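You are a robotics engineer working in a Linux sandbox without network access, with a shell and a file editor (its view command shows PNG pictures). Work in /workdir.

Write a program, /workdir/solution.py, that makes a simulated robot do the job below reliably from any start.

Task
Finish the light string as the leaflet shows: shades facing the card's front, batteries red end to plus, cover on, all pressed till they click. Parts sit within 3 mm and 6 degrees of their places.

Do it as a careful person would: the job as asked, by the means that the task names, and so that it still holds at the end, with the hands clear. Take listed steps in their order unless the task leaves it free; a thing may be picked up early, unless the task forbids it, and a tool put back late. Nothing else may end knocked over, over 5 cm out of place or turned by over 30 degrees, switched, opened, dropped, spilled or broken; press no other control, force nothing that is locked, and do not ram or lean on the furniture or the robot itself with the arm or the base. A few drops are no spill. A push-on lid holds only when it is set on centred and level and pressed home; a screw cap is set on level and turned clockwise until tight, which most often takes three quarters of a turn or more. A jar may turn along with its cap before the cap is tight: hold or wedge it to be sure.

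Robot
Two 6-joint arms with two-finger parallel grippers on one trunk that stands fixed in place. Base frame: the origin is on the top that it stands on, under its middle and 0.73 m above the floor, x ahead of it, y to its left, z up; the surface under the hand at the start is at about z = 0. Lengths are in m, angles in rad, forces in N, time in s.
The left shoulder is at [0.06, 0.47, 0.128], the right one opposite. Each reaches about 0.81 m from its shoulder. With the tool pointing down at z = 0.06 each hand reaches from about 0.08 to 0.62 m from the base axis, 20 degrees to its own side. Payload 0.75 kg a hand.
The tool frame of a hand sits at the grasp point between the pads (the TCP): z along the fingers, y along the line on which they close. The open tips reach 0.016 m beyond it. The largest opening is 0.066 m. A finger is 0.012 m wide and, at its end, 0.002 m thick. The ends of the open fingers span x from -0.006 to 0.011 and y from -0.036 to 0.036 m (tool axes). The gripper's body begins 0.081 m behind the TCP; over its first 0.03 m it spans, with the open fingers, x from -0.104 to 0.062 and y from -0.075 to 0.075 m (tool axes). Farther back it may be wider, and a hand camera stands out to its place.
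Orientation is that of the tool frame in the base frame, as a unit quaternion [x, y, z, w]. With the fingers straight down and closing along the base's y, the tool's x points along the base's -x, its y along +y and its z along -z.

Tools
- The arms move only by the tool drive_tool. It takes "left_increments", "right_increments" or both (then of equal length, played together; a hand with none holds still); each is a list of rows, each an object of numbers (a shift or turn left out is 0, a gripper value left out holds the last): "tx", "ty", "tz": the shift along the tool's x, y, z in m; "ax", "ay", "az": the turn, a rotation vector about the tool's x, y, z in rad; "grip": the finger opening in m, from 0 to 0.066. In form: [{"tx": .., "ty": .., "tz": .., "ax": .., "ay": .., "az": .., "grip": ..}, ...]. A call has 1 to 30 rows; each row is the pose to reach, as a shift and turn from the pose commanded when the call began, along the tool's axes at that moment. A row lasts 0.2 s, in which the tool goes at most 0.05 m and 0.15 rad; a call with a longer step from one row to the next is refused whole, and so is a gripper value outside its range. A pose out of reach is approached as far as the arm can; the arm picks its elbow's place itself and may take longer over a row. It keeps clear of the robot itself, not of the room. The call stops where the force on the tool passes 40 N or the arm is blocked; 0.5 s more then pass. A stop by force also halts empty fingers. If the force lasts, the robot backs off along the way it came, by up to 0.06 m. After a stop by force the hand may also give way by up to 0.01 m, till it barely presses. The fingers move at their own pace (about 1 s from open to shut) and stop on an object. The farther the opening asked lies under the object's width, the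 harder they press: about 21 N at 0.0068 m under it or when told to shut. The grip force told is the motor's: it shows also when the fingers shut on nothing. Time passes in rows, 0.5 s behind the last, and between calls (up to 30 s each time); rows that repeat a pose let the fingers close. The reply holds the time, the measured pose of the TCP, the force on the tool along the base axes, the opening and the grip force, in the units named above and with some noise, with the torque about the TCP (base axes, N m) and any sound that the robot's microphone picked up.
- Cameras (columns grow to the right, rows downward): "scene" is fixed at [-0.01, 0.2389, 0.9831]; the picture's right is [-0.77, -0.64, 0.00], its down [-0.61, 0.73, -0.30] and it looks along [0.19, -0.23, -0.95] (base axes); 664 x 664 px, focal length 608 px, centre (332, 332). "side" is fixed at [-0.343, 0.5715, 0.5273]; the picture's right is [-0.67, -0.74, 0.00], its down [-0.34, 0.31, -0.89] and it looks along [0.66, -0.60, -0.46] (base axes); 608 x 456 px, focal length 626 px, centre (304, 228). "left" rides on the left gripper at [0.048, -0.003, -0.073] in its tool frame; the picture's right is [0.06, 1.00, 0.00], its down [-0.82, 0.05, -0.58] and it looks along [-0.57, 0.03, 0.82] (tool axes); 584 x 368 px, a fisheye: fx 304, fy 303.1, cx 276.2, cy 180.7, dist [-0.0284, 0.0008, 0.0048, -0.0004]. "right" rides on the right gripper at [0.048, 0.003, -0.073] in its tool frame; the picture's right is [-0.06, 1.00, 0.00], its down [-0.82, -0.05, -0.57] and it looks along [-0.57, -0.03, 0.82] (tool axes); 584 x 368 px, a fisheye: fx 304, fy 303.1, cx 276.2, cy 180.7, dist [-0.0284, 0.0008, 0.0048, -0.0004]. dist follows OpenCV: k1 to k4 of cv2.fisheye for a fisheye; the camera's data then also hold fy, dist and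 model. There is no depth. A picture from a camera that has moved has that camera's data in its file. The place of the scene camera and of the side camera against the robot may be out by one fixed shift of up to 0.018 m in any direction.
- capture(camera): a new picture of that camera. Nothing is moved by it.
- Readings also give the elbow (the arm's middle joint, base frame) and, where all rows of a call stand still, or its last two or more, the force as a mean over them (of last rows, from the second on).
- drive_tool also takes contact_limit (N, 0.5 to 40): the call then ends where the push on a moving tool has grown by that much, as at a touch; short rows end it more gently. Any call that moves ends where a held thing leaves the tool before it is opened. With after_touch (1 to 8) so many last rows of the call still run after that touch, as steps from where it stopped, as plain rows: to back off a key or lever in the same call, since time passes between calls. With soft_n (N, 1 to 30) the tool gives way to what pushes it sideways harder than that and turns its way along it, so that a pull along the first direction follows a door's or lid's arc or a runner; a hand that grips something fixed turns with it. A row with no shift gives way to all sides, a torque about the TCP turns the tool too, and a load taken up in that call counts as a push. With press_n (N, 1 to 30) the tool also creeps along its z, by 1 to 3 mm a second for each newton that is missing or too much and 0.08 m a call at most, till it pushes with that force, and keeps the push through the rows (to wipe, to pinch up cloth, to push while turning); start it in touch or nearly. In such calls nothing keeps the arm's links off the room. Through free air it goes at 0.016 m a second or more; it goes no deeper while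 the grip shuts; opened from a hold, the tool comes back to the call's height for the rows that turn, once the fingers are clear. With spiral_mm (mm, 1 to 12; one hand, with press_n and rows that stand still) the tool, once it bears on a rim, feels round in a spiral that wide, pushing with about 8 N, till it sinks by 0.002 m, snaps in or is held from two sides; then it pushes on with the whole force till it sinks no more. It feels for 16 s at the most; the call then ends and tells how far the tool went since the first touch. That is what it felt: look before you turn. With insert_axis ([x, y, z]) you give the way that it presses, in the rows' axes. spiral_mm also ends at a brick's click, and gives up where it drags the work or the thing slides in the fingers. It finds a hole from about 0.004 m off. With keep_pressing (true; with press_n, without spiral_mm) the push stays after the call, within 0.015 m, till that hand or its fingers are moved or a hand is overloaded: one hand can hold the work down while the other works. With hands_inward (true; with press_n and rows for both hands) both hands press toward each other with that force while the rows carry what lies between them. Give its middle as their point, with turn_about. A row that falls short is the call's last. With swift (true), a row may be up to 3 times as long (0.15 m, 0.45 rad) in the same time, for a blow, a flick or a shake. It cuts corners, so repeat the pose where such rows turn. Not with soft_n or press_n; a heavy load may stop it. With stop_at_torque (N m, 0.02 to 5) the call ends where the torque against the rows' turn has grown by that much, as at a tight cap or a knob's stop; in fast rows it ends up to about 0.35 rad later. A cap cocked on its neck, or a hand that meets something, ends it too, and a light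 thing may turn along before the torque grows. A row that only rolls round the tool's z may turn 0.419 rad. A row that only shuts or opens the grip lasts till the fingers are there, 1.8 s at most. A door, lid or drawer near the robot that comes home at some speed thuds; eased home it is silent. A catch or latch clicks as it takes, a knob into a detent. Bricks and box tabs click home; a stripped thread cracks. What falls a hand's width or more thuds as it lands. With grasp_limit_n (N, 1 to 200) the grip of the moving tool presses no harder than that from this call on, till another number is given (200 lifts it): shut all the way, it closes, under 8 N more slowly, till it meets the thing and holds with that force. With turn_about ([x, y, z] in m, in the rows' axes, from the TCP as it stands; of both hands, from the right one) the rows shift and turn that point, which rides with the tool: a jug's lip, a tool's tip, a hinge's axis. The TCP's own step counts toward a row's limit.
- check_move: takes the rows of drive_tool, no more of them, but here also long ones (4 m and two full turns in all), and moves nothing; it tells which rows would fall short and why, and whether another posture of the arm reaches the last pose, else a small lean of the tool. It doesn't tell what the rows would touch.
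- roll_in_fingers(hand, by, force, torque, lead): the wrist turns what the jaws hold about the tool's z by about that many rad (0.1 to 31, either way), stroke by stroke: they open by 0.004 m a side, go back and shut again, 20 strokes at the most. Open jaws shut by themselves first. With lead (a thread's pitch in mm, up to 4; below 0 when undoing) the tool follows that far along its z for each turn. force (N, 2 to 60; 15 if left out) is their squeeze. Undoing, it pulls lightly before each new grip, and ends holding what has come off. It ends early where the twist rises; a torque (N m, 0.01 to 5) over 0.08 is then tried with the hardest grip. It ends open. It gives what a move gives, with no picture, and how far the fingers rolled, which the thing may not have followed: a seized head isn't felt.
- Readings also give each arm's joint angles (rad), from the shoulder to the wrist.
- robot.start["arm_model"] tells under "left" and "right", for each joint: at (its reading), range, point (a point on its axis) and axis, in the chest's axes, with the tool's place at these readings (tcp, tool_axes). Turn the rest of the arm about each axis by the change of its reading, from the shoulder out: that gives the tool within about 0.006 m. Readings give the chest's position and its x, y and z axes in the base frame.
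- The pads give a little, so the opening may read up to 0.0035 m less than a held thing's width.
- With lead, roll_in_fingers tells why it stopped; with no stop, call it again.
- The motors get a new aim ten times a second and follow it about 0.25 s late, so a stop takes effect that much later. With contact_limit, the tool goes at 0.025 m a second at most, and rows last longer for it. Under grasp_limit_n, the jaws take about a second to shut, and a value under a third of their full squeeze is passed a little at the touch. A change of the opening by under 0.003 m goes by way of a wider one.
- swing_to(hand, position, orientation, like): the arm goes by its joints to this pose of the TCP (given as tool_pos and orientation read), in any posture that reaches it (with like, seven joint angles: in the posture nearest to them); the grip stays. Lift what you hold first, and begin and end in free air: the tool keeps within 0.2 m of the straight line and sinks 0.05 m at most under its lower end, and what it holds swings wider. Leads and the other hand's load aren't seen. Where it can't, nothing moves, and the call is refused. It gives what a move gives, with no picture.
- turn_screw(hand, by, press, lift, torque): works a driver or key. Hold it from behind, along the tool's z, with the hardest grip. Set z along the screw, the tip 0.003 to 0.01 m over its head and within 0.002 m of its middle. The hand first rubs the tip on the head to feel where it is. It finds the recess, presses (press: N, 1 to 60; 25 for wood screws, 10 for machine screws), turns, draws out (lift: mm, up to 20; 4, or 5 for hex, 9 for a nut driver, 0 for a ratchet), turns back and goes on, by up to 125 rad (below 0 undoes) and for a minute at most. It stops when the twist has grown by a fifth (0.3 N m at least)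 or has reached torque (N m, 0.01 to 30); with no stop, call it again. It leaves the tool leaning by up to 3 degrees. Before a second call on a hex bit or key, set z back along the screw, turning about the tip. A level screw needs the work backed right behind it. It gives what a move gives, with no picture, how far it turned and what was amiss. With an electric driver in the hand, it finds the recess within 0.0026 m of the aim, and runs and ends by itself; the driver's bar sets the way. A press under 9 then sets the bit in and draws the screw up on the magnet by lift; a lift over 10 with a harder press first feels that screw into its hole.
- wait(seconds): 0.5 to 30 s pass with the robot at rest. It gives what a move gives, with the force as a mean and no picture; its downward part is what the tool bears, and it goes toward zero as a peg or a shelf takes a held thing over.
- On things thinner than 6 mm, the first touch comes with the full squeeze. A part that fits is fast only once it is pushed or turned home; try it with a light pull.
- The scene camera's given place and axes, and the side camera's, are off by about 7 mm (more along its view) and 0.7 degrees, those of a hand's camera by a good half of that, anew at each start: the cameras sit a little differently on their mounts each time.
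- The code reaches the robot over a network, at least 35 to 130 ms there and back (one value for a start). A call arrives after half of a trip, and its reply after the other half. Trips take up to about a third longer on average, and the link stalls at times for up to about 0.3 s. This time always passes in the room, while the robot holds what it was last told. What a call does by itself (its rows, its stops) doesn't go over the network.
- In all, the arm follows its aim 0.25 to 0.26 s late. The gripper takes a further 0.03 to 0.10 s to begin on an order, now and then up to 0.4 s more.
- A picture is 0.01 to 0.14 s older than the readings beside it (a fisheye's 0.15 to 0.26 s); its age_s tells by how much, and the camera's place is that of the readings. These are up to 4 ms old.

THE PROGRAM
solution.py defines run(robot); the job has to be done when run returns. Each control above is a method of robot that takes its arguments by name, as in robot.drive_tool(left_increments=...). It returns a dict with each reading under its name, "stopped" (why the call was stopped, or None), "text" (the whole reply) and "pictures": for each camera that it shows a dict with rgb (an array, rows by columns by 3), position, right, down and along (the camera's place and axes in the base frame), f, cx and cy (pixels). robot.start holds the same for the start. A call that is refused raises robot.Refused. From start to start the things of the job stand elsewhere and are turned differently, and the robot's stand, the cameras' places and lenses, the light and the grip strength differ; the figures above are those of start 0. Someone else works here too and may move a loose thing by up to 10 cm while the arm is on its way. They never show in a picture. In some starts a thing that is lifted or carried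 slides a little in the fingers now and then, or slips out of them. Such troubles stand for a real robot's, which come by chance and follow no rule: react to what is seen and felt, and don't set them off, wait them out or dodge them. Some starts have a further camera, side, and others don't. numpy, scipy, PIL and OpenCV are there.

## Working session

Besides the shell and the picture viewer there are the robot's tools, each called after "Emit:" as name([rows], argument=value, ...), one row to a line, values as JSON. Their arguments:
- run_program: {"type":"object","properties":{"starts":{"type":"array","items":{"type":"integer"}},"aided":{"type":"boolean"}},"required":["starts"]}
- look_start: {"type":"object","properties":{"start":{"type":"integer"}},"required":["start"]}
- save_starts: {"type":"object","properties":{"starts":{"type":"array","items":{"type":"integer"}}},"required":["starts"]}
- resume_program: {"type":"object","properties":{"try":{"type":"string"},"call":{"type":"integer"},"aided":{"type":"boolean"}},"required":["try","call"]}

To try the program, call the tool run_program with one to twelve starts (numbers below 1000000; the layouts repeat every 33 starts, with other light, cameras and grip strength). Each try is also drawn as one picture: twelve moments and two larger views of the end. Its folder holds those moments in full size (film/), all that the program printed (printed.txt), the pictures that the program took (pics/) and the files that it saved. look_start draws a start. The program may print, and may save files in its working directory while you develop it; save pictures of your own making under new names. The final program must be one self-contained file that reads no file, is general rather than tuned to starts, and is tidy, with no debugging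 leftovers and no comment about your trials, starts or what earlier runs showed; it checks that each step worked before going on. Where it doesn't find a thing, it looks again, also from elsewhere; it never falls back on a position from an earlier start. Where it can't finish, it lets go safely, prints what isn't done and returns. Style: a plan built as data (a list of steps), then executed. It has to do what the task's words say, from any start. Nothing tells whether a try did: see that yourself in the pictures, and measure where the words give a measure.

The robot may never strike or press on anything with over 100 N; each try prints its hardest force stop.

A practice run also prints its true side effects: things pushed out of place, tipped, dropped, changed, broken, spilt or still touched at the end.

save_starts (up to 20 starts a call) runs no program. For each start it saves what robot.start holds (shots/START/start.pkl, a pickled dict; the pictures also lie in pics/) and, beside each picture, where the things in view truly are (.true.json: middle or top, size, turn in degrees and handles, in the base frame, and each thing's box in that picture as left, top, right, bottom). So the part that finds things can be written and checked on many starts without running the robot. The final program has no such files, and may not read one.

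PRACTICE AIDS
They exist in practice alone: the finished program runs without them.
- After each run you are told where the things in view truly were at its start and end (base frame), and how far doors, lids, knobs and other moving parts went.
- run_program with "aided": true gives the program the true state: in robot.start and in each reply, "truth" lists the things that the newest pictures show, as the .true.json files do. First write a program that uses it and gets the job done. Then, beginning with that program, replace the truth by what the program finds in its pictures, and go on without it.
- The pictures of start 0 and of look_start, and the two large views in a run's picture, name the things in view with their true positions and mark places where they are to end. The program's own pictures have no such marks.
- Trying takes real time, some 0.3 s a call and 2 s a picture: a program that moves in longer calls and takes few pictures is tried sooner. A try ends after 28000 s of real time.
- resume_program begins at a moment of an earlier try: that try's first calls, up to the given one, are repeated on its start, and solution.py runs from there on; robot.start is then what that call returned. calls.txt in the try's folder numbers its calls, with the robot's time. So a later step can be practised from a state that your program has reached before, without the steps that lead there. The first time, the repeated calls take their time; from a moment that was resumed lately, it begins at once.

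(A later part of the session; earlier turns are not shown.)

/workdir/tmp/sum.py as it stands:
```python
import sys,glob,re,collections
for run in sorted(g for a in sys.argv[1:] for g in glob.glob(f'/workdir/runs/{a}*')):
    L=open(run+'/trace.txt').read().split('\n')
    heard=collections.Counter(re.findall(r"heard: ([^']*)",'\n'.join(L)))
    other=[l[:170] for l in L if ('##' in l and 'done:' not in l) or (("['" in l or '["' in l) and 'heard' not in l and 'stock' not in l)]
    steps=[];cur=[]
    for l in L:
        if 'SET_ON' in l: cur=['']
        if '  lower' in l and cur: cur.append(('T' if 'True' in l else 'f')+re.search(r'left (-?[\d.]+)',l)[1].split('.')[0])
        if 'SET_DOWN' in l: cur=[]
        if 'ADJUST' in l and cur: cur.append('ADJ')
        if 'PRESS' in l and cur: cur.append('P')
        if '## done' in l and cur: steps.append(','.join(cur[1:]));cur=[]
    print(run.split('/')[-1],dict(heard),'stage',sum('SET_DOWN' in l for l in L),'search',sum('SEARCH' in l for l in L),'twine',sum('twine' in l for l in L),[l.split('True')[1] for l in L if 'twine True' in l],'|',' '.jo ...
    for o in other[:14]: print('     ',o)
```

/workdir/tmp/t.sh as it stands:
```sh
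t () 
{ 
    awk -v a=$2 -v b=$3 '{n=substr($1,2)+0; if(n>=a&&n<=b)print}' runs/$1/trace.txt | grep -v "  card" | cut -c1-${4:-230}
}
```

Emit:
run_program(starts=[2021,2024,2025,2026,2027,2028,2029,2030,2031,2032,2033,2034])

```text
start 2021: the program ran to its end; ended at 805 s after 727 calls; force stops 0; side effects: none; picture: runs/028_start2021/film.png
truly, at the start (base frame, m): pumpkin shade middle [0.177, 0.235, 0.02], turned -78.0 degrees; ghost shade middle [0.239, -0.321, 0.022], turned -99.0 degrees; cauldron shade middle [0.15, 0.33, 0.017], turned -73.0 degrees; pumpkin shade middle [0.28, -0.392, 0.02], turned -147.0 degrees; ghost shade middle [0.306, 0.329, 0.022], turned -84.0 degrees; cauldron shade middle [0.31, 0.234, 0.017], turned -112.0 degrees; battery middle [0.287, -0.287, 0.011], turned -90.0 degrees; battery middle [0.327, -0.287, 0.011], turned -90.0 degrees; battery cover middle [0.12, -0.322, 0.011], turned -76.0 degrees; leaflet middle [0.476, -0.054, 0.133], turned -96.0 degrees; light string card middle [0.275, -0.01, 0.024], turned -90.0 degrees; ball of twine middle [0.227, 0.41, 0.036], turned -97.0 degrees
truly, at the end (base frame, m): pumpkin shade middle [0.253, 0.15, 0.036], turned -90.0 degrees; ghost shade middle [0.253, -0.034, 0.038], turned -89.0 degrees; cauldron shade middle [0.253, 0.058, 0.033], turned -42.0 degrees; pumpkin shade middle [0.297, 0.012, 0.036], turned -91.0 degrees; ghost shade middle [0.297, 0.104, 0.038], turned -90.0 degrees; cauldron shade middle [0.297, -0.08, 0.033], turned -110.0 degrees; battery middle [0.29, -0.148, 0.022], turned -90.0 degrees; battery middle [0.26, -0.148, 0.021], turned -90.0 degrees; battery cover middle [0.275, -0.148, 0.034], turned -90.0 degrees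; ball of twine middle [0.227, 0.41, 0.036], turned -97.0 degrees
calls 728 pics 68 cpu 22

start 2024: the program ran to its end; ended at 680 s after 597 calls; force stops 0; side effects: none; picture: runs/028_start2024/film.png
truly, at the start (base frame, m): pumpkin shade middle [0.145, 0.152, 0.02], turned -63.0 degrees; ghost shade middle [0.214, -0.263, 0.022], turned 37.0 degrees; cauldron shade middle [0.209, 0.356, 0.017], turned 158.0 degrees; pumpkin shade middle [0.462, -0.238, 0.02], turned 154.0 degrees; ghost shade middle [0.381, 0.318, 0.022], turned -83.0 degrees; cauldron shade middle [0.177, 0.251, 0.017], turned -87.0 degrees; battery middle [0.287, -0.287, 0.011], turned -90.0 degrees; battery middle [0.327, -0.287, 0.011], turned -90.0 degrees; battery cover middle [0.121, -0.264, 0.011], turned -109.0 degrees; light string card middle [0.275, -0.01, 0.024], turned -90.0 degrees; leaflet middle [0.499, 0.042, 0.133], turned -75.0 degrees; ball of twine middle [0.236, 0.447, 0.036], turned -92.0 degrees
truly, at the end (base frame, m): pumpkin shade middle [0.253, 0.15, 0.036], turned -90.0 degrees; ghost shade middle [0.253, -0.034, 0.038], turned -90.0 degrees; cauldron shade middle [0.253, 0.058, 0.033], turned 173.0 degrees; pumpkin shade middle [0.297, 0.012, 0.036], turned -91.0 degrees; ghost shade middle [0.297, 0.104, 0.038], turned -91.0 degrees; cauldron shade middle [0.297, -0.08, 0.033], turned -86.0 degrees; battery middle [0.29, -0.148, 0.022], turned -90.0 degrees; battery middle [0.26, -0.148, 0.022], turned -90.0 degrees; battery cover middle [0.275, -0.148, 0.034], turned 90.0 degrees; ball of twine middle [0.236, 0.447, 0.036], turned -92.0 degrees
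calls 598 pics 60 cpu 18

start 2025: the program ran to its end; ended at 793 s after 656 calls; force stops 0; side effects: none; picture: runs/028_start2025/film.png
truly, at the start (base frame, m): pumpkin shade middle [0.047, 0.198, 0.02], turned -69.0 degrees; ghost shade middle [0.038, -0.175, 0.022], turned 172.0 degrees; cauldron shade middle [0.297, 0.294, 0.017], turned -97.0 degrees; pumpkin shade middle [0.206, -0.352, 0.02], turned -101.0 degrees; ghost shade middle [0.191, 0.412, 0.022], turned 45.0 degrees; cauldron shade middle [0.35, 0.224, 0.017], turned -74.0 degrees; battery middle [0.237, -0.237, 0.011], turned -90.0 degrees; battery middle [0.277, -0.237, 0.011], turned -90.0 degrees; battery cover middle [0.11, -0.336, 0.011], turned -102.0 degrees; leaflet middle [0.508, 0.091, 0.133], turned -90.0 degrees; ball of twine middle [0.208, 0.502, 0.036], turned -110.0 degrees; light string card middle [0.225, 0.04, 0.024], turned -90.0 degrees
truly, at the end (base frame, m): pumpkin shade middle [0.203, 0.199, 0.036], turned -90.0 degrees; ghost shade middle [0.204, 0.015, 0.038], turned -90.0 degrees; cauldron shade middle [0.203, 0.107, 0.033], turned -98.0 degrees; pumpkin shade middle [0.248, 0.061, 0.036], turned -90.0 degrees; ghost shade middle [0.247, 0.153, 0.038], turned -90.0 degrees; cauldron shade middle [0.248, -0.031, 0.033], turned -103.0 degrees; battery middle [0.241, -0.099, 0.022], turned -89.0 degrees; battery middle [0.211, -0.099, 0.022], turned -90.0 degrees; battery cover middle [0.226, -0.099, 0.034], turned -90.0 degrees; ball of twine middle [0.208, 0.502, 0.036], turned -110.0 degrees; leaflet middle [0.508, 0.091, 0.133], turned -90.0 degrees
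calls 657 pics 62 cpu 23

start 2026: the program ran to its end; ended at 660 s after 593 calls; force stops 0; side effects: none; picture: runs/028_start2026/film.png
truly, at the start (base frame, m): pumpkin shade middle [0.126, 0.092, 0.02], turned -89.0 degrees; ghost shade middle [0.218, -0.327, 0.022], turned -140.0 degrees; cauldron shade middle [0.222, 0.233, 0.017], turned -63.0 degrees; pumpkin shade middle [0.289, -0.462, 0.02], turned -113.0 degrees; ghost shade middle [0.332, 0.227, 0.022], turned -36.0 degrees; cauldron shade middle [0.4, 0.184, 0.017], turned -102.0 degrees; battery middle [0.287, -0.337, 0.011], turned -90.0 degrees; battery middle [0.329, -0.342, 0.011], turned -89.0 degrees; battery cover middle [0.118, -0.345, 0.011], turned -176.0 degrees; light string card middle [0.275, -0.06, 0.024], turned -90.0 degrees; leaflet middle [0.531, -0.199, 0.133], turned -91.0 degrees; ball of twine middle [0.23, 0.4, 0.036], turned -84.0 degrees
truly, at the end (base frame, m): pumpkin shade middle [0.253, 0.1, 0.036], turned -90.0 degrees; ghost shade middle [0.253, -0.084, 0.038], turned -90.0 degrees; cauldron shade middle [0.253, 0.008, 0.033], turned -61.0 degrees; pumpkin shade middle [0.297, -0.038, 0.036], turned -90.0 degrees; ghost shade middle [0.297, 0.054, 0.038], turned -91.0 degrees; cauldron shade middle [0.297, -0.13, 0.033], turned -101.0 degrees; battery middle [0.291, -0.198, 0.021], turned -89.0 degrees; battery middle [0.261, -0.198, 0.021], turned -90.0 degrees; battery cover middle [0.276, -0.198, 0.034], turned -90.0 degrees; ball of twine middle [0.23, 0.4, 0.036], turned -84.0 degrees; leaflet middle [0.531, -0.199, 0.133], turned -91.0 degrees; light string card middle [0.275, -0.06, 0.024], turned -90.0 degrees
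calls 594 pics 57 cpu 18

start 2027: the program ran to its end; ended at 687 s after 606 calls; force stops 0; side effects: none; picture: runs/028_start2027/film.png
truly, at the start (base frame, m): pumpkin shade middle [0.104, 0.152, 0.02], turned -50.0 degrees; ghost shade middle [0.192, -0.246, 0.022], turned -148.0 degrees; cauldron shade middle [0.204, 0.349, 0.017], turned -104.0 degrees; pumpkin shade middle [0.371, -0.403, 0.02], turned 23.0 degrees; ghost shade middle [0.365, 0.25, 0.022], turned 172.0 degrees; cauldron shade middle [0.23, 0.256, 0.017], turned -106.0 degrees; battery middle [0.287, -0.287, 0.011], turned -90.0 degrees; battery middle [0.327, -0.287, 0.011], turned -90.0 degrees; battery cover middle [0.233, -0.408, 0.011], turned -59.0 degrees; light string card middle [0.275, -0.01, 0.024], turned -90.0 degrees; leaflet middle [0.539, -0.102, 0.133], turned -84.0 degrees; ball of twine middle [0.207, 0.444, 0.036], turned -95.0 degrees
truly, at the end (base frame, m): pumpkin shade middle [0.254, 0.151, 0.036], turned -89.0 degrees; ghost shade middle [0.254, -0.033, 0.038], turned -90.0 degrees; cauldron shade middle [0.254, 0.059, 0.033], turned -102.0 degrees; pumpkin shade middle [0.298, 0.013, 0.036], turned -90.0 degrees; ghost shade middle [0.298, 0.105, 0.038], turned -90.0 degrees; cauldron shade middle [0.297, -0.079, 0.033], turned -104.0 degrees; battery middle [0.291, -0.147, 0.021], turned -90.0 degrees; battery middle [0.26, -0.147, 0.021], turned -90.0 degrees; battery cover middle [0.275, -0.147, 0.034], turned -90.0 degrees; ball of twine middle [0.207, 0.444, 0.036], turned -95.0 degrees; leaflet middle [0.539, -0.102, 0.133], turned -84.0 degrees
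calls 607 pics 58 cpu 18

start 2028: the program ran to its end; ended at 1117 s after 968 calls; force stops 0; side effects: none; picture: runs/028_start2028/film.png
truly, at the start (base frame, m): pumpkin shade middle [0.031, 0.274, 0.02], turned 153.0 degrees; ghost shade middle [0.056, -0.142, 0.022], turned -145.0 degrees; cauldron shade middle [0.14, 0.344, 0.017], turned 129.0 degrees; pumpkin shade middle [0.332, -0.295, 0.02], turned -94.0 degrees; ghost shade middle [0.273, 0.317, 0.022], turned -92.0 degrees; cauldron shade middle [0.121, 0.209, 0.017], turned -85.0 degrees; battery middle [0.236, -0.238, 0.011], turned -91.0 degrees; battery middle [0.277, -0.237, 0.011], turned -90.0 degrees; battery cover middle [0.076, -0.25, 0.011], turned -110.0 degrees; light string card middle [0.225, 0.04, 0.024], turned -90.0 degrees; leaflet middle [0.436, 0.11, 0.133], turned -88.0 degrees; ball of twine middle [0.227, 0.506, 0.036], turned -93.0 degrees
truly, at the end (base frame, m): pumpkin shade middle [0.203, 0.201, 0.036], turned -90.0 degrees; ghost shade middle [0.203, 0.017, 0.038], turned -90.0 degrees; cauldron shade middle [0.203, 0.109, 0.033], turned 174.0 degrees; pumpkin shade middle [0.247, 0.063, 0.036], turned -90.0 degrees; ghost shade middle [0.247, 0.155, 0.038], turned -90.0 degrees; cauldron shade middle [0.247, -0.029, 0.033], turned -84.0 degrees; battery middle [0.24, -0.097, 0.021], turned -91.0 degrees; battery middle [0.21, -0.097, 0.021], turned -90.0 degrees; battery cover middle [0.225, -0.097, 0.034], turned 89.0 degrees; ball of twine middle [0.227, 0.506, 0.036], turned -93.0 degrees; leaflet middle [0.436, 0.11, 0.133], turned -88.0 degrees
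[591] fit a cauldron on bulb 3: the left hand was stopped: out of reach
calls 969 pics 104 cpu 37

start 2029: the program ran to its end; ended at 770 s after 675 calls; force stops 0; side effects: none; picture: runs/028_start2029/film.png
truly, at the start (base frame, m): pumpkin shade middle [0.115, 0.281, 0.02], turned -105.0 degrees; ghost shade middle [0.174, -0.201, 0.022], turned -79.0 degrees; cauldron shade middle [0.223, 0.364, 0.017], turned -98.0 degrees; pumpkin shade middle [0.419, -0.332, 0.02], turned -111.0 degrees; ghost shade middle [0.306, 0.355, 0.022], turned -98.0 degrees; cauldron shade middle [0.213, 0.288, 0.017], turned 76.0 degrees; battery middle [0.287, -0.237, 0.011], turned -90.0 degrees; battery middle [0.327, -0.237, 0.011], turned -90.0 degrees; battery cover middle [0.17, -0.353, 0.011], turned -51.0 degrees; light string card middle [0.275, 0.04, 0.024], turned -90.0 degrees; leaflet middle [0.603, 0.024, 0.133], turned -86.0 degrees; ball of twine middle [0.256, 0.488, 0.036], turned -81.0 degrees
truly, at the end (base frame, m): pumpkin shade middle [0.253, 0.201, 0.036], turned -89.0 degrees; ghost shade middle [0.253, 0.017, 0.038], turned -89.0 degrees; cauldron shade middle [0.253, 0.109, 0.033], turned -99.0 degrees; pumpkin shade middle [0.297, 0.063, 0.036], turned -91.0 degrees; ghost shade middle [0.297, 0.155, 0.038], turned -90.0 degrees; cauldron shade middle [0.297, -0.029, 0.033], turned 76.0 degrees; battery middle [0.291, -0.097, 0.022], turned -90.0 degrees; battery middle [0.261, -0.097, 0.022], turned -90.0 degrees; battery cover middle [0.276, -0.097, 0.034], turned 89.0 degrees; ball of twine middle [0.256, 0.488, 0.036], turned -81.0 degrees
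[94] fit a pumpkin on bulb 4: the right hand does not reach [0.3 0.  0.1]
[96] make the hands free: the right hand has no way up
[98] make the hands free: the right hand has no way up
[100] make the hands free: the right hand has no way up
[102] make the hands free: the right hand has no way up
calls 676 pics 62 cpu 20

start 2030: the program ran to its end; ended at 763 s after 666 calls; force stops 0; side effects: none; picture: runs/028_start2030/film.png
truly, at the start (base frame, m): pumpkin shade middle [0.141, 0.183, 0.02], turned -108.0 degrees; ghost shade middle [0.115, -0.183, 0.022], turned -46.0 degrees; cauldron shade middle [0.231, 0.178, 0.017], turned -80.0 degrees; pumpkin shade middle [0.325, -0.429, 0.02], turned -83.0 degrees; ghost shade middle [0.377, 0.278, 0.022], turned -59.0 degrees; cauldron shade middle [0.164, 0.097, 0.017], turned -57.0 degrees; battery middle [0.287, -0.337, 0.011], turned -90.0 degrees; battery middle [0.327, -0.337, 0.011], turned -90.0 degrees; battery cover middle [0.205, -0.459, 0.011], turned -51.0 degrees; light string card middle [0.275, -0.06, 0.024], turned -90.0 degrees; leaflet middle [0.593, 0.011, 0.133], turned -97.0 degrees; ball of twine middle [0.21, 0.404, 0.036], turned -72.0 degrees
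truly, at the end (base frame, m): pumpkin shade middle [0.253, 0.1, 0.036], turned -90.0 degrees; ghost shade middle [0.253, -0.084, 0.038], turned -90.0 degrees; cauldron shade middle [0.253, 0.008, 0.033], turned -148.0 degrees; pumpkin shade middle [0.297, -0.038, 0.036], turned -90.0 degrees; ghost shade middle [0.297, 0.054, 0.038], turned -90.0 degrees; cauldron shade middle [0.297, -0.13, 0.033], turned -57.0 degrees; battery middle [0.29, -0.198, 0.021], turned -90.0 degrees; battery middle [0.261, -0.198, 0.022], turned -90.0 degrees; battery cover middle [0.275, -0.198, 0.034], turned 90.0 degrees; ball of twine middle [0.21, 0.404, 0.036], turned -72.0 degrees
calls 667 pics 62 cpu 22

start 2031: the program ran to its end; ended at 680 s after 584 calls; force stops 0; side effects: none; picture: runs/028_start2031/film.png
truly, at the start (base frame, m): pumpkin shade middle [0.038, 0.256, 0.02], turned 50.0 degrees; ghost shade middle [0.075, -0.151, 0.022], turned -145.0 degrees; cauldron shade middle [0.166, 0.286, 0.017], turned -89.0 degrees; pumpkin shade middle [0.356, -0.324, 0.02], turned 71.0 degrees; ghost shade middle [0.27, 0.36, 0.022], turned -39.0 degrees; cauldron shade middle [0.234, 0.276, 0.017], turned -114.0 degrees; battery middle [0.237, -0.237, 0.011], turned -90.0 degrees; battery middle [0.277, -0.237, 0.011], turned -90.0 degrees; battery cover middle [0.12, -0.309, 0.011], turned -85.0 degrees; ball of twine middle [0.21, 0.502, 0.036], turned -76.0 degrees; leaflet middle [0.473, 0.107, 0.133], turned -76.0 degrees; light string card middle [0.225, 0.04, 0.024], turned -90.0 degrees
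truly, at the end (base frame, m): pumpkin shade middle [0.203, 0.199, 0.036], turned -90.0 degrees; ghost shade middle [0.202, 0.015, 0.038], turned -90.0 degrees; cauldron shade middle [0.202, 0.107, 0.033], turned -88.0 degrees; pumpkin shade middle [0.246, 0.061, 0.036], turned -90.0 degrees; ghost shade middle [0.246, 0.153, 0.038], turned -90.0 degrees; cauldron shade middle [0.246, -0.031, 0.033], turned -173.0 degrees; battery middle [0.239, -0.099, 0.022], turned -91.0 degrees; battery middle [0.209, -0.099, 0.021], turned -91.0 degrees; battery cover middle [0.224, -0.099, 0.034], turned 90.0 degrees; ball of twine middle [0.21, 0.502, 0.036], turned -76.0 degrees; leaflet middle [0.473, 0.107, 0.133], turned -76.0 degrees
calls 585 pics 59 cpu 19

start 2032: the program ran to its end; ended at 748 s after 659 calls; force stops 0; side effects: none; picture: runs/028_start2032/film.png
truly, at the start (base frame, m): pumpkin shade middle [0.084, 0.206, 0.02], turned -105.0 degrees; ghost shade middle [0.101, -0.169, 0.022], turned -90.0 degrees; cauldron shade middle [0.144, 0.356, 0.017], turned -81.0 degrees; pumpkin shade middle [0.346, -0.357, 0.02], turned -127.0 degrees; ghost shade middle [0.224, 0.403, 0.022], turned -67.0 degrees; cauldron shade middle [0.339, 0.274, 0.017], turned -78.0 degrees; battery middle [0.237, -0.237, 0.011], turned -90.0 degrees; battery middle [0.277, -0.237, 0.011], turned -90.0 degrees; battery cover middle [0.094, -0.342, 0.011], turned -28.0 degrees; leaflet middle [0.49, 0.036, 0.133], turned -86.0 degrees; light string card middle [0.225, 0.04, 0.024], turned -90.0 degrees; ball of twine middle [0.232, 0.533, 0.036], turned -88.0 degrees
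truly, at the end (base frame, m): pumpkin shade middle [0.203, 0.201, 0.036], turned -90.0 degrees; ghost shade middle [0.203, 0.017, 0.038], turned -90.0 degrees; cauldron shade middle [0.203, 0.109, 0.033], turned -35.0 degrees; pumpkin shade middle [0.247, 0.063, 0.036], turned -90.0 degrees; ghost shade middle [0.247, 0.155, 0.038], turned -90.0 degrees; cauldron shade middle [0.247, -0.029, 0.033], turned -108.0 degrees; battery middle [0.241, -0.097, 0.021], turned -90.0 degrees; battery middle [0.211, -0.097, 0.021], turned -90.0 degrees; battery cover middle [0.226, -0.097, 0.034], turned -90.0 degrees; ball of twine middle [0.232, 0.533, 0.036], turned -88.0 degrees
calls 660 pics 58 cpu 21

start 2033: the program ran to its end; ended at 706 s after 639 calls; force stops 0; side effects: none; picture: runs/028_start2033/film.png
truly, at the start (base frame, m): pumpkin shade middle [0.06, 0.234, 0.02], turned -87.0 degrees; ghost shade middle [0.057, -0.176, 0.022], turned -105.0 degrees; cauldron shade middle [0.141, 0.334, 0.017], turned -117.0 degrees; pumpkin shade middle [0.321, -0.348, 0.02], turned -151.0 degrees; ghost shade middle [0.241, 0.406, 0.022], turned -64.0 degrees; cauldron shade middle [0.261, 0.304, 0.017], turned -88.0 degrees; battery middle [0.237, -0.237, 0.011], turned -90.0 degrees; battery middle [0.277, -0.237, 0.011], turned -90.0 degrees; battery cover middle [0.155, -0.336, 0.011], turned -83.0 degrees; light string card middle [0.225, 0.04, 0.024], turned -90.0 degrees; leaflet middle [0.473, 0.151, 0.133], turned -85.0 degrees; ball of twine middle [0.217, 0.496, 0.036], turned -121.0 degrees
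truly, at the end (base frame, m): pumpkin shade middle [0.202, 0.199, 0.036], turned -90.0 degrees; ghost shade middle [0.202, 0.015, 0.038], turned -90.0 degrees; cauldron shade middle [0.202, 0.107, 0.033], turned -72.0 degrees; pumpkin shade middle [0.246, 0.061, 0.036], turned -91.0 degrees; ghost shade middle [0.246, 0.153, 0.038], turned -90.0 degrees; cauldron shade middle [0.246, -0.031, 0.033], turned -76.0 degrees; battery middle [0.239, -0.099, 0.021], turned -90.0 degrees; battery middle [0.209, -0.099, 0.021], turned -90.0 degrees; battery cover middle [0.224, -0.099, 0.034], turned 90.0 degrees; ball of twine middle [0.217, 0.496, 0.036], turned -121.0 degrees; leaflet middle [0.473, 0.151, 0.133], turned -85.0 degrees
calls 640 pics 58 cpu 20

start 2034: the program ran to its end; ended at 723 s after 620 calls; force stops 0; side effects: none; picture: runs/028_start2034/film.png
truly, at the start (base frame, m): pumpkin shade middle [0.156, 0.225, 0.02], turned -71.0 degrees; ghost shade middle [0.068, -0.182, 0.022], turned -35.0 degrees; cauldron shade middle [0.195, 0.312, 0.017], turned -121.0 degrees; pumpkin shade middle [0.402, -0.44, 0.02], turned 135.0 degrees; ghost shade middle [0.288, 0.347, 0.022], turned -77.0 degrees; cauldron shade middle [0.23, 0.236, 0.017], turned -87.0 degrees; battery middle [0.287, -0.287, 0.011], turned -90.0 degrees; battery middle [0.327, -0.287, 0.011], turned -90.0 degrees; battery cover middle [0.225, -0.435, 0.011], turned -146.0 degrees; leaflet middle [0.507, 0.098, 0.133], turned -105.0 degrees; light string card middle [0.275, -0.01, 0.024], turned -90.0 degrees; ball of twine middle [0.218, 0.45, 0.036], turned -81.0 degrees
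truly, at the end (base frame, m): pumpkin shade middle [0.253, 0.15, 0.036], turned -90.0 degrees; ghost shade middle [0.254, -0.034, 0.038], turned -89.0 degrees; cauldron shade middle [0.253, 0.058, 0.033], turned -122.0 degrees; pumpkin shade middle [0.297, 0.012, 0.036], turned -90.0 degrees; ghost shade middle [0.297, 0.104, 0.038], turned -90.0 degrees; cauldron shade middle [0.298, -0.08, 0.033], turned -88.0 degrees; battery middle [0.291, -0.148, 0.021], turned -90.0 degrees; battery middle [0.261, -0.148, 0.022], turned -90.0 degrees; battery cover middle [0.276, -0.148, 0.034], turned 90.0 degrees; ball of twine middle [0.218, 0.45, 0.036], turned -81.0 degrees; leaflet middle [0.507, 0.098, 0.133], turned -105.0 degrees
calls 621 pics 58 cpu 18
```

```bash
cd /workdir; python3 tmp/sum.py 028 | cut -c1-200; . tmp/t.sh; t 028_start2029 62 135 200
```

```text
028_start2021 {'snap': 9} stage 2 search 0 twine 1 [' [221.8 407.4   0. ]'] | T-0 T0,ADJ,ADJ T0 T0 T-0 T-0 f9,f3,P,T0 f1,P,T-1 f6,f6,f6,T-0
028_start2024 {'snap': 9} stage 1 search 0 twine 1 [' [235.1 467.9   0. ]'] | T0 T0 T0,ADJ T0 T-0 T0 f3,P,T0 f4,P,T0 T-0
028_start2025 {'snap': 9} stage 3 search 0 twine 1 [' [197.3 508.4   0. ]'] | T0 T0 T1 T0 T-0 T-0 f3,P,T-0 f3,P,T-0 T0
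028_start2026 {'snap': 9} stage 2 search 0 twine 1 [' [246.9 401.8   0. ]'] | T-0 T0 T1 T0 T-0 T0 f3,P,T-0 f2,P,T-0 T-0
028_start2027 {'snap': 9} stage 1 search 0 twine 1 [' [174.7 447.6   0. ]'] | T0 T0 T1 T1 T0 T0 f4,P,T0 f4,P,T0 T0
028_start2028 {'snap': 9} stage 5 search 0 twine 10 [' [233.2 497.2   0. ]'] | T0 f12,T0 T0 T1 T-0 T0 f3,P,T-1 f2,P,T-1 T-0
      [591]     ["left hand out of reach, approached as far as the arm can: row 3 (row 3: the arm would meet the robot's body; short by 0.011 m and 0.0 rad)"]
      [591] ## fit a cauldron on bulb 3: the left hand was stopped: out of reach
028_start2029 {'snap': 9} stage 2 search 0 twine 1 [' [272.5 466.7   0. ]'] | T-0 T0 T1 T0 T-0 T0 f3,P,T-0 f4,P,T-0 f6,T0
      [94] ## fit a pumpkin on bulb 4: the right hand does not reach [0.3 0.  0.1]
      [96] ## make the hands free: the right hand has no way up
      [98] ## make the hands free: the right hand has no way up
      [100] ## make the hands free: the right hand has no way up
      [102] ## make the hands free: the right hand has no way up
028_start2030 {'snap': 9} stage 2 search 0 twine 1 [' [216.8 417.    0. ]'] | T-0,ADJ,ADJ T-0 T0 T2 T0 T0 f11,f2,P,T-0 T0 T-0
028_start2031 {'snap': 9} stage 1 search 0 twine 1 [' [218.7 487.7   0. ]'] | T0 T1 T1 T0 T-1 T-0 f4,P,T0 T-1 T-0
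028_start2032 {'snap': 9} stage 1 search 0 twine 1 [' [229.1 547.2   0. ]'] | T0 T0 T0 T-0 T-0 T0 f3,P,T-1 f4,P,T-0 f5,f6,f0,P,f-0
028_start2033 {'snap': 9} stage 1 search 0 twine 1 [' [215.  479.9   0. ]'] | T0 T0 T0 T2 T-0 T0 f3,P,T0 f3,P,T-0 f6,f6,f6,T0
028_start2034 {'snap': 9} stage 1 search 0 twine 1 [' [201.2 453.5   0. ]'] | T0 T0 T1 T-0 f12,T0 T0 f3,P,T-0 f4,P,T0 T-0
[65]     ['heard: snap']
[65]   lower True left -0.1 miss [-1.   0.7  0.1] z [51.8 50.1 48.3 46.1 44.  42.  40.1 38.9 37.8] Fz [1.1 1.5 1.8 2.2 2.3 1.2 1.5 2.  2.2 2.2 2.5 1.3 2.7 2.1 2.  4.  8.9]
[67]   grip 0.0526 -> 0.0528 tool [274.5 180.1  39. ] Fz -2.2
[68]   let go [268.7 178.7  15.9] yaw 0.1
[71]    fit inspect pumpkin share 0.85 moved [ 5.3 -5.1  1.1 -1.3  0.1  1.2] at [267.1 179.5  17.2]
[71]    face shown 0.76 turn 0.8 yaw 0.7
[71] INSPECT [ 0.   0.  15.5 -1.3  0.1  1.2]
[71] ## done: fit a pumpkin on bulb 1
[71] STUDY right pumpkin [ 434.  -356.6    0. ] yaw 0.0
[76]    locate True pumpkin share 0.90 moved [-0.  -1.2  4.6 -0.7] at [ 432.8 -352.    -0.7] yaw -0.0
[76]    face shown 0.97 turn -21.9 yaw -21.9
[77] PICK pumpkin [ 432.8 -352.    -0.7] yaw -21.9 right [ 432.8 -352.    -0.7] yaw -21.9 [0. 0. 0. 0.]
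[80]    locate True pumpkin share 0.86 moved [ 0.  -0.3 -0.6  0. ] at [ 432.5 -352.5   -0.7] yaw -21.9
[88]   lower False left 1.6 miss [ 0.3  0.1 -1.6] z [26.1 23.4] Fz [1.7 1.1]
[90]   grip 0 -> 0.0389 tool [ 433.7 -354.1   24.1] Fz 0.5
[91] SET_ON right [312.   41.3  16. ] yaw -0.2 
[94]    face shown 1.20 turn 0.5 yaw -0.5
[94]    load pumpkin n 1 share 0.78 moved [-14.8  13.1  -8.9  -0.8  -0.   -0.1] at [ 2.4 -0.  22.9]
[94] ## fit a pumpkin on bulb 4: the right hand does not reach [0.3 0.  0.1]
[94] RECOVER
[96] WITHDRAW right
[96] ## make the hands free: the right hand has no way up
[96] RECOVER
[98] WITHDRAW right
[98] ## make the hands free: the right hand has no way up
[98] RECOVER
[100] WITHDRAW right
[100] ## make the hands free: the right hand has no way up
[100] RECOVER
[102] WITHDRAW right
[102] ## make the hands free: the right hand has no way up
[102] RECOVER
[104] WITHDRAW right
[106] SET_DOWN right right
[110]    face shown 1.16 turn -0.2 yaw -0.4
[110]    load pumpkin n 1 share 0.77 moved [-0.3 -1.4  2.6 -0.3 -0.1  0.3] at [ 2.1 -0.1 23.2]
[119]   lower False left 0.3 miss [-0.2  0.4 -0.3] z [42.3 38.9 36.9 33.6 30.7 28.2 25.  23. ] Fz [ 2.4  1.3  1.3  1.7  0.7  2.2  2.  10.1]
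[121]   grip 0.052899999999999996 -> 0.0527 tool [ 102.  -180.2   21.4] Fz 0.5
[122]   let go [ 100.2 -180.5   -0. ] yaw -1.0
```

```bash
cd /workdir; . tmp/t.sh; t 028_start2028 0 620 170 | grep -v -e "face shown" -e "  grip" -e "lower" -e "fit inspect" -e INSPECT -e "  load" | head -150
```

```text
[3] leaflet [344.   98.6   0. ] yaw -2.0 0.98
[3] stock [226.  29.] cau1.00@122,199 cov1.00@74,-259 cau0.97@142,335 pum0.95@30,265 bat0.93@236,-253 gho0.91@278,307 bat0.87@276,-251 pum0.79@332,-307 gho0.75@58,-153
[3] fingers right True [-0.4 -5.4  1.2 -3.3  0.2 -1.4]
[9] fingers left True [-1.3 -3.6  2.  -0.4  1.6  3.3]
[17] twine False [226.   28.6  12. ]
[20] twine False [400.   0.   0.]
[23] twine False [400. 160.   0.]
[26] twine False [240.   0.   0.]
[29] twine False [240. 160.   0.]
[34] twine False [ 240. -160.    0.]
[37] twine False [ 240. -480.    0.]
[42] twine False [400. 320.   0.]
[47] twine False [ 400. -160.    0.]
[52] twine True [233.2 497.2   0. ]
[52] ## done: find the card and the parts
[52] STUDY left pumpkin [ 30.  264.6   0. ] yaw 0.0
[56]    locate True pumpkin share 0.90 moved [ 0.   2.6 -1.  -0.3] at [ 32.6 263.6  -0.3] yaw 0.0
[60]    locate True pumpkin share 0.84 moved [-0.  -0.6  0.6  0. ] at [ 32.1 264.3  -0.3] yaw -0.0
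[63]    locate True pumpkin share 0.82 moved [-0.  -0.5 -1.4 -1.5] at [ 31.5 262.8  -1.8] yaw -0.0
[64] PICK pumpkin [ 31.5 262.8  -1.8] yaw -119.7 left [ 31.5 262.8  -1.8] yaw -119.7 [0. 0. 0. 0.]
[67]    locate True pumpkin share 0.74 moved [-0.   0.7  0.4  0.5] at [ 32.2 263.2  -1.3] yaw -119.7
[79] SET_ON left [204.4 188.6  16. ] yaw -0.1 
[106]     ['heard: snap']
[109]   let go [204.4 188.7  16.2] yaw -0.4
[112] ## done: fit a pumpkin on bulb 1
[112] STUDY right pumpkin [ 332.  -307.4    0. ] yaw 0.0
[117]    locate True pumpkin share 0.92 moved [-0.   0.8  0.6 -1.2] at [ 332.8 -306.8   -1.2] yaw -0.0
[118] PICK pumpkin [ 332.8 -306.8   -1.2] yaw -4.2 right [ 332.8 -306.8   -1.2] yaw -4.2 [0. 0. 0. 0.]
[121]    locate True pumpkin share 0.78 moved [ 0.  -0.7 -0.2  0.7] at [ 332.2 -306.9   -0.5] yaw -4.2
[138] SET_ON right [248.1  50.5  16. ] yaw -0.1 
[192]     ['heard: snap']
[195]   let go [247.3  50.4  16.1] yaw -0.0
[198] ## done: fit a pumpkin on bulb 4
[198] STUDY left ghost [278.  306.6   0. ] yaw 0.0
[203]    locate True ghost share 0.81 moved [-0.  -3.4 -0.1  1.3] at [274.6 306.5   1.3] yaw -0.0
[204] PICK ghost [274.6 306.5   1.3] yaw -2.0 left [274.6 306.5   1.3] yaw -2.0 [0. 0. 0. 0.]
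[207]    locate True ghost share 0.92 moved [-0.   1.1  0.1 -1.4] at [275.7 306.6  -0.1] yaw -2.0
[218] SET_ON left [248.3 142.5  16. ] yaw -0.1 
[245]     ['heard: snap']
[248]   let go [247.6 142.6  16.7] yaw -0.4
[251] ## done: fit a ghost on bulb 2
[251] STUDY right ghost [  58.  -153.4    0. ] yaw 0.0
[257]    locate True ghost share 0.72 moved [  0.  -61.4  47.   -1.9] at [  -3.4 -106.4   -1.9] yaw 0.0
[260]    locate True ghost share 0.96 moved [-0.   0.7  0.6  0.3] at [  -2.7 -105.8   -1.6] yaw 0.0
[263]    locate True ghost share 0.87 moved [-0.  -0.5  0.2 -0.2] at [  -3.2 -105.6   -1.8] yaw 0.0
[267]    locate True ghost share 0.74 moved [ 0.  -0.6 -0.6  0.3] at [  -3.8 -106.2   -1.5] yaw 0.0
[270]    locate True ghost share 0.76 moved [-0.  -0.3 -1.2  0.9] at [  -4.1 -107.4   -0.6] yaw 0.0
[280] PICK ghost [  -4.1 -107.4   -0.6] yaw 0.0 right [  -4.1 -107.4   -0.6] yaw 0.0 [300.   0.   0.   0.]
[283]    locate True ghost share 0.71 moved [-0.   1.4  0.6 -3. ] at [  -2.7 -106.8   -3.6] yaw 0.0
[294] SET_DOWN right left
[311]   let go [ 99.9 -62.2   0.1] yaw -0.6
[311] STUDY right ghost [ 99.9 -62.2   0. ] yaw -0.6
[316]    locate True ghost share 0.83 moved [ 0.   0.1  1.2 -0.8] at [100.  -61.1  -0.8] yaw -0.6
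[321]    locate True ghost share 0.91 moved [ 0.   0.3 -0.3 -1.8] at [100.3 -61.4  -2.6] yaw -0.6
[324]    locate True ghost share 0.73 moved [ 0.  -0.8 -0.5  2.6] at [ 99.5 -61.9   0. ] yaw -0.6
[327]    locate True ghost share 0.94 moved [ 0.   0.7  0.8 -0.3] at [100.2 -61.1  -0.3] yaw -0.6
[330]    locate True ghost share 0.86 moved [-0.   0.1  0.1 -0. ] at [100.2 -61.   -0.3] yaw -0.6
[331] PICK ghost [100.2 -61.   -0.3] yaw -0.6 right [100.2 -61.   -0.3] yaw -0.6 [0. 0. 0. 0.]
[335]    locate True ghost share 0.89 moved [-0.   0.3  0.1 -1.8] at [100.6 -60.8  -2.1] yaw -0.6
[347] SET_DOWN right left
[366]   let go [ 99.9 -59.6  -0.3] yaw -0.5
[366] STUDY right ghost [ 99.9 -59.6   0. ] yaw -0.5
[369]    locate True ghost share 0.85 moved [ 0.  -1.5 -0.8  0.3] at [ 98.4 -60.4   0.3] yaw -0.5
[372]    locate True ghost share 0.89 moved [-0.   0.7  1.  -0.5] at [ 99.1 -59.4  -0.2] yaw -0.5
[376]    locate True ghost share 0.81 moved [ 0.  -0.1 -0.6 -2.8] at [ 99.  -59.9  -3. ] yaw -0.5
[379]    locate True ghost share 0.86 moved [ 0.   0.5 -0.1 -0.6] at [ 99.6 -60.   -3.6] yaw -0.5
[384]    locate True ghost share 0.85 moved [-0.  -0.6  0.2  2.9] at [ 99.  -59.9  -0.8] yaw -0.5
[385] PICK ghost [ 99.  -59.9  -0.8] yaw -0.5 right [ 99.  -59.9  -0.8] yaw -0.5 [0. 0. 0. 0.]
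[389]    locate True ghost share 0.94 moved [ 0.   0.6  0.5 -0.9] at [ 99.6 -59.3  -1.7] yaw -0.5
[400] SET_DOWN right left
[420]   let go [100.2 -59.1  -0.2] yaw 0.2
[420] STUDY right ghost [100.2 -59.1   0. ] yaw 0.2
[423]    locate True ghost share 0.79 moved [ 0.  -0.9  1.   0. ] at [ 99.3 -58.    0. ] yaw 0.2
[426]    locate True ghost share 0.96 moved [ 0.   0.5  0.8 -0.1] at [ 99.8 -57.2  -0. ] yaw 0.2
[430]    locate True ghost share 0.84 moved [-0.   0.1 -0.5 -3.1] at [ 99.9 -57.7  -3.2] yaw 0.2
[433]    locate True ghost share 0.90 moved [-0.  -0.1 -0.1 -0.4] at [ 99.8 -57.7  -3.6] yaw 0.2
[438]    locate True ghost share 0.83 moved [-0.  -0.4 -0.1  2.5] at [ 99.4 -57.8  -1.1] yaw 0.2
[439] PICK ghost [ 99.4 -57.8  -1.1] yaw 0.2 right [ 99.4 -57.8  -1.1] yaw 0.2 [0. 0. 0. 0.]
[443]    locate True ghost share 0.92 moved [-0.   0.9  0.8 -0.6] at [100.3 -57.   -1.6] yaw 0.2
[460] SET_DOWN right left
[479]   let go [100.3 -59.6  -1. ] yaw -0.8
[479] STUDY right ghost [100.3 -59.6   0. ] yaw -0.8
[482]    locate True ghost share 0.89 moved [ 0.  -1.4 -0.4  0.6] at [ 98.9 -60.    0.6] yaw -0.8
[485]    locate True ghost share 0.90 moved [ 0.   0.9  1.2 -0.7] at [ 99.8 -58.8  -0.1] yaw -0.8
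[489]    locate True ghost share 0.91 moved [-0.   0.  -0.7 -3. ] at [ 99.9 -59.5  -3.2] yaw -0.8
[492]    locate True ghost share 0.89 moved [-0.   0.1 -0.2 -1. ] at [100.  -59.8  -4.1] yaw -0.8
[496] PICK ghost [100.  -59.8  -4.1] yaw -54.2 left [100.  -59.8  -4.1] yaw -54.2 [0. 0. 0. 0.]
[499]    locate True ghost share 0.74 moved [-0.   0.2  0.1  2.6] at [100.2 -59.7  -1.5] yaw -54.2
[512] SET_ON left [204.    4.6  16. ] yaw -0.1 
[542]     ['heard: snap']
[545]   let go [203.2   4.4  17. ] yaw 0.1
[548] ## done: fit a ghost on bulb 5
[548] STUDY left cauldron [142.  334.6   0. ] yaw 0.0
[551]    locate True cauldron share 0.81 moved [-0.   1.6 -0.7 -1. ] at [143.6 333.9  -1. ] yaw -0.0
[564] PICK cauldron [143.6 333.9  -1. ] yaw -0.0 left [143.6 333.9  -1. ] yaw -30.0 [0. 0. 0. 0.]
[567]    locate True cauldron share 0.93 moved [-0.  -1.9  0.5  1.3] at [141.8 334.4   0.3] yaw -30.0
[584] PICK cauldron [141.8 334.4   0.3] yaw -30.0 left [141.8 334.4   0.3] yaw -30.0 [0. 0. 0. 0.]
[587]    locate True cauldron share 0.92 moved [-0.  -0.4  0.4  0.3] at [141.4 334.8   0.6] yaw -30.0
[591]     ["left hand out of reach, approached as far as the arm can: row 3 (row 3: the arm would meet the robot's body; short by 0.011 m and 0.0 rad)"]
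[591] ## fit a cauldron on bulb 3: the left hand was stopped: out of reach
[591] RECOVER
[592] WITHDRAW left
```

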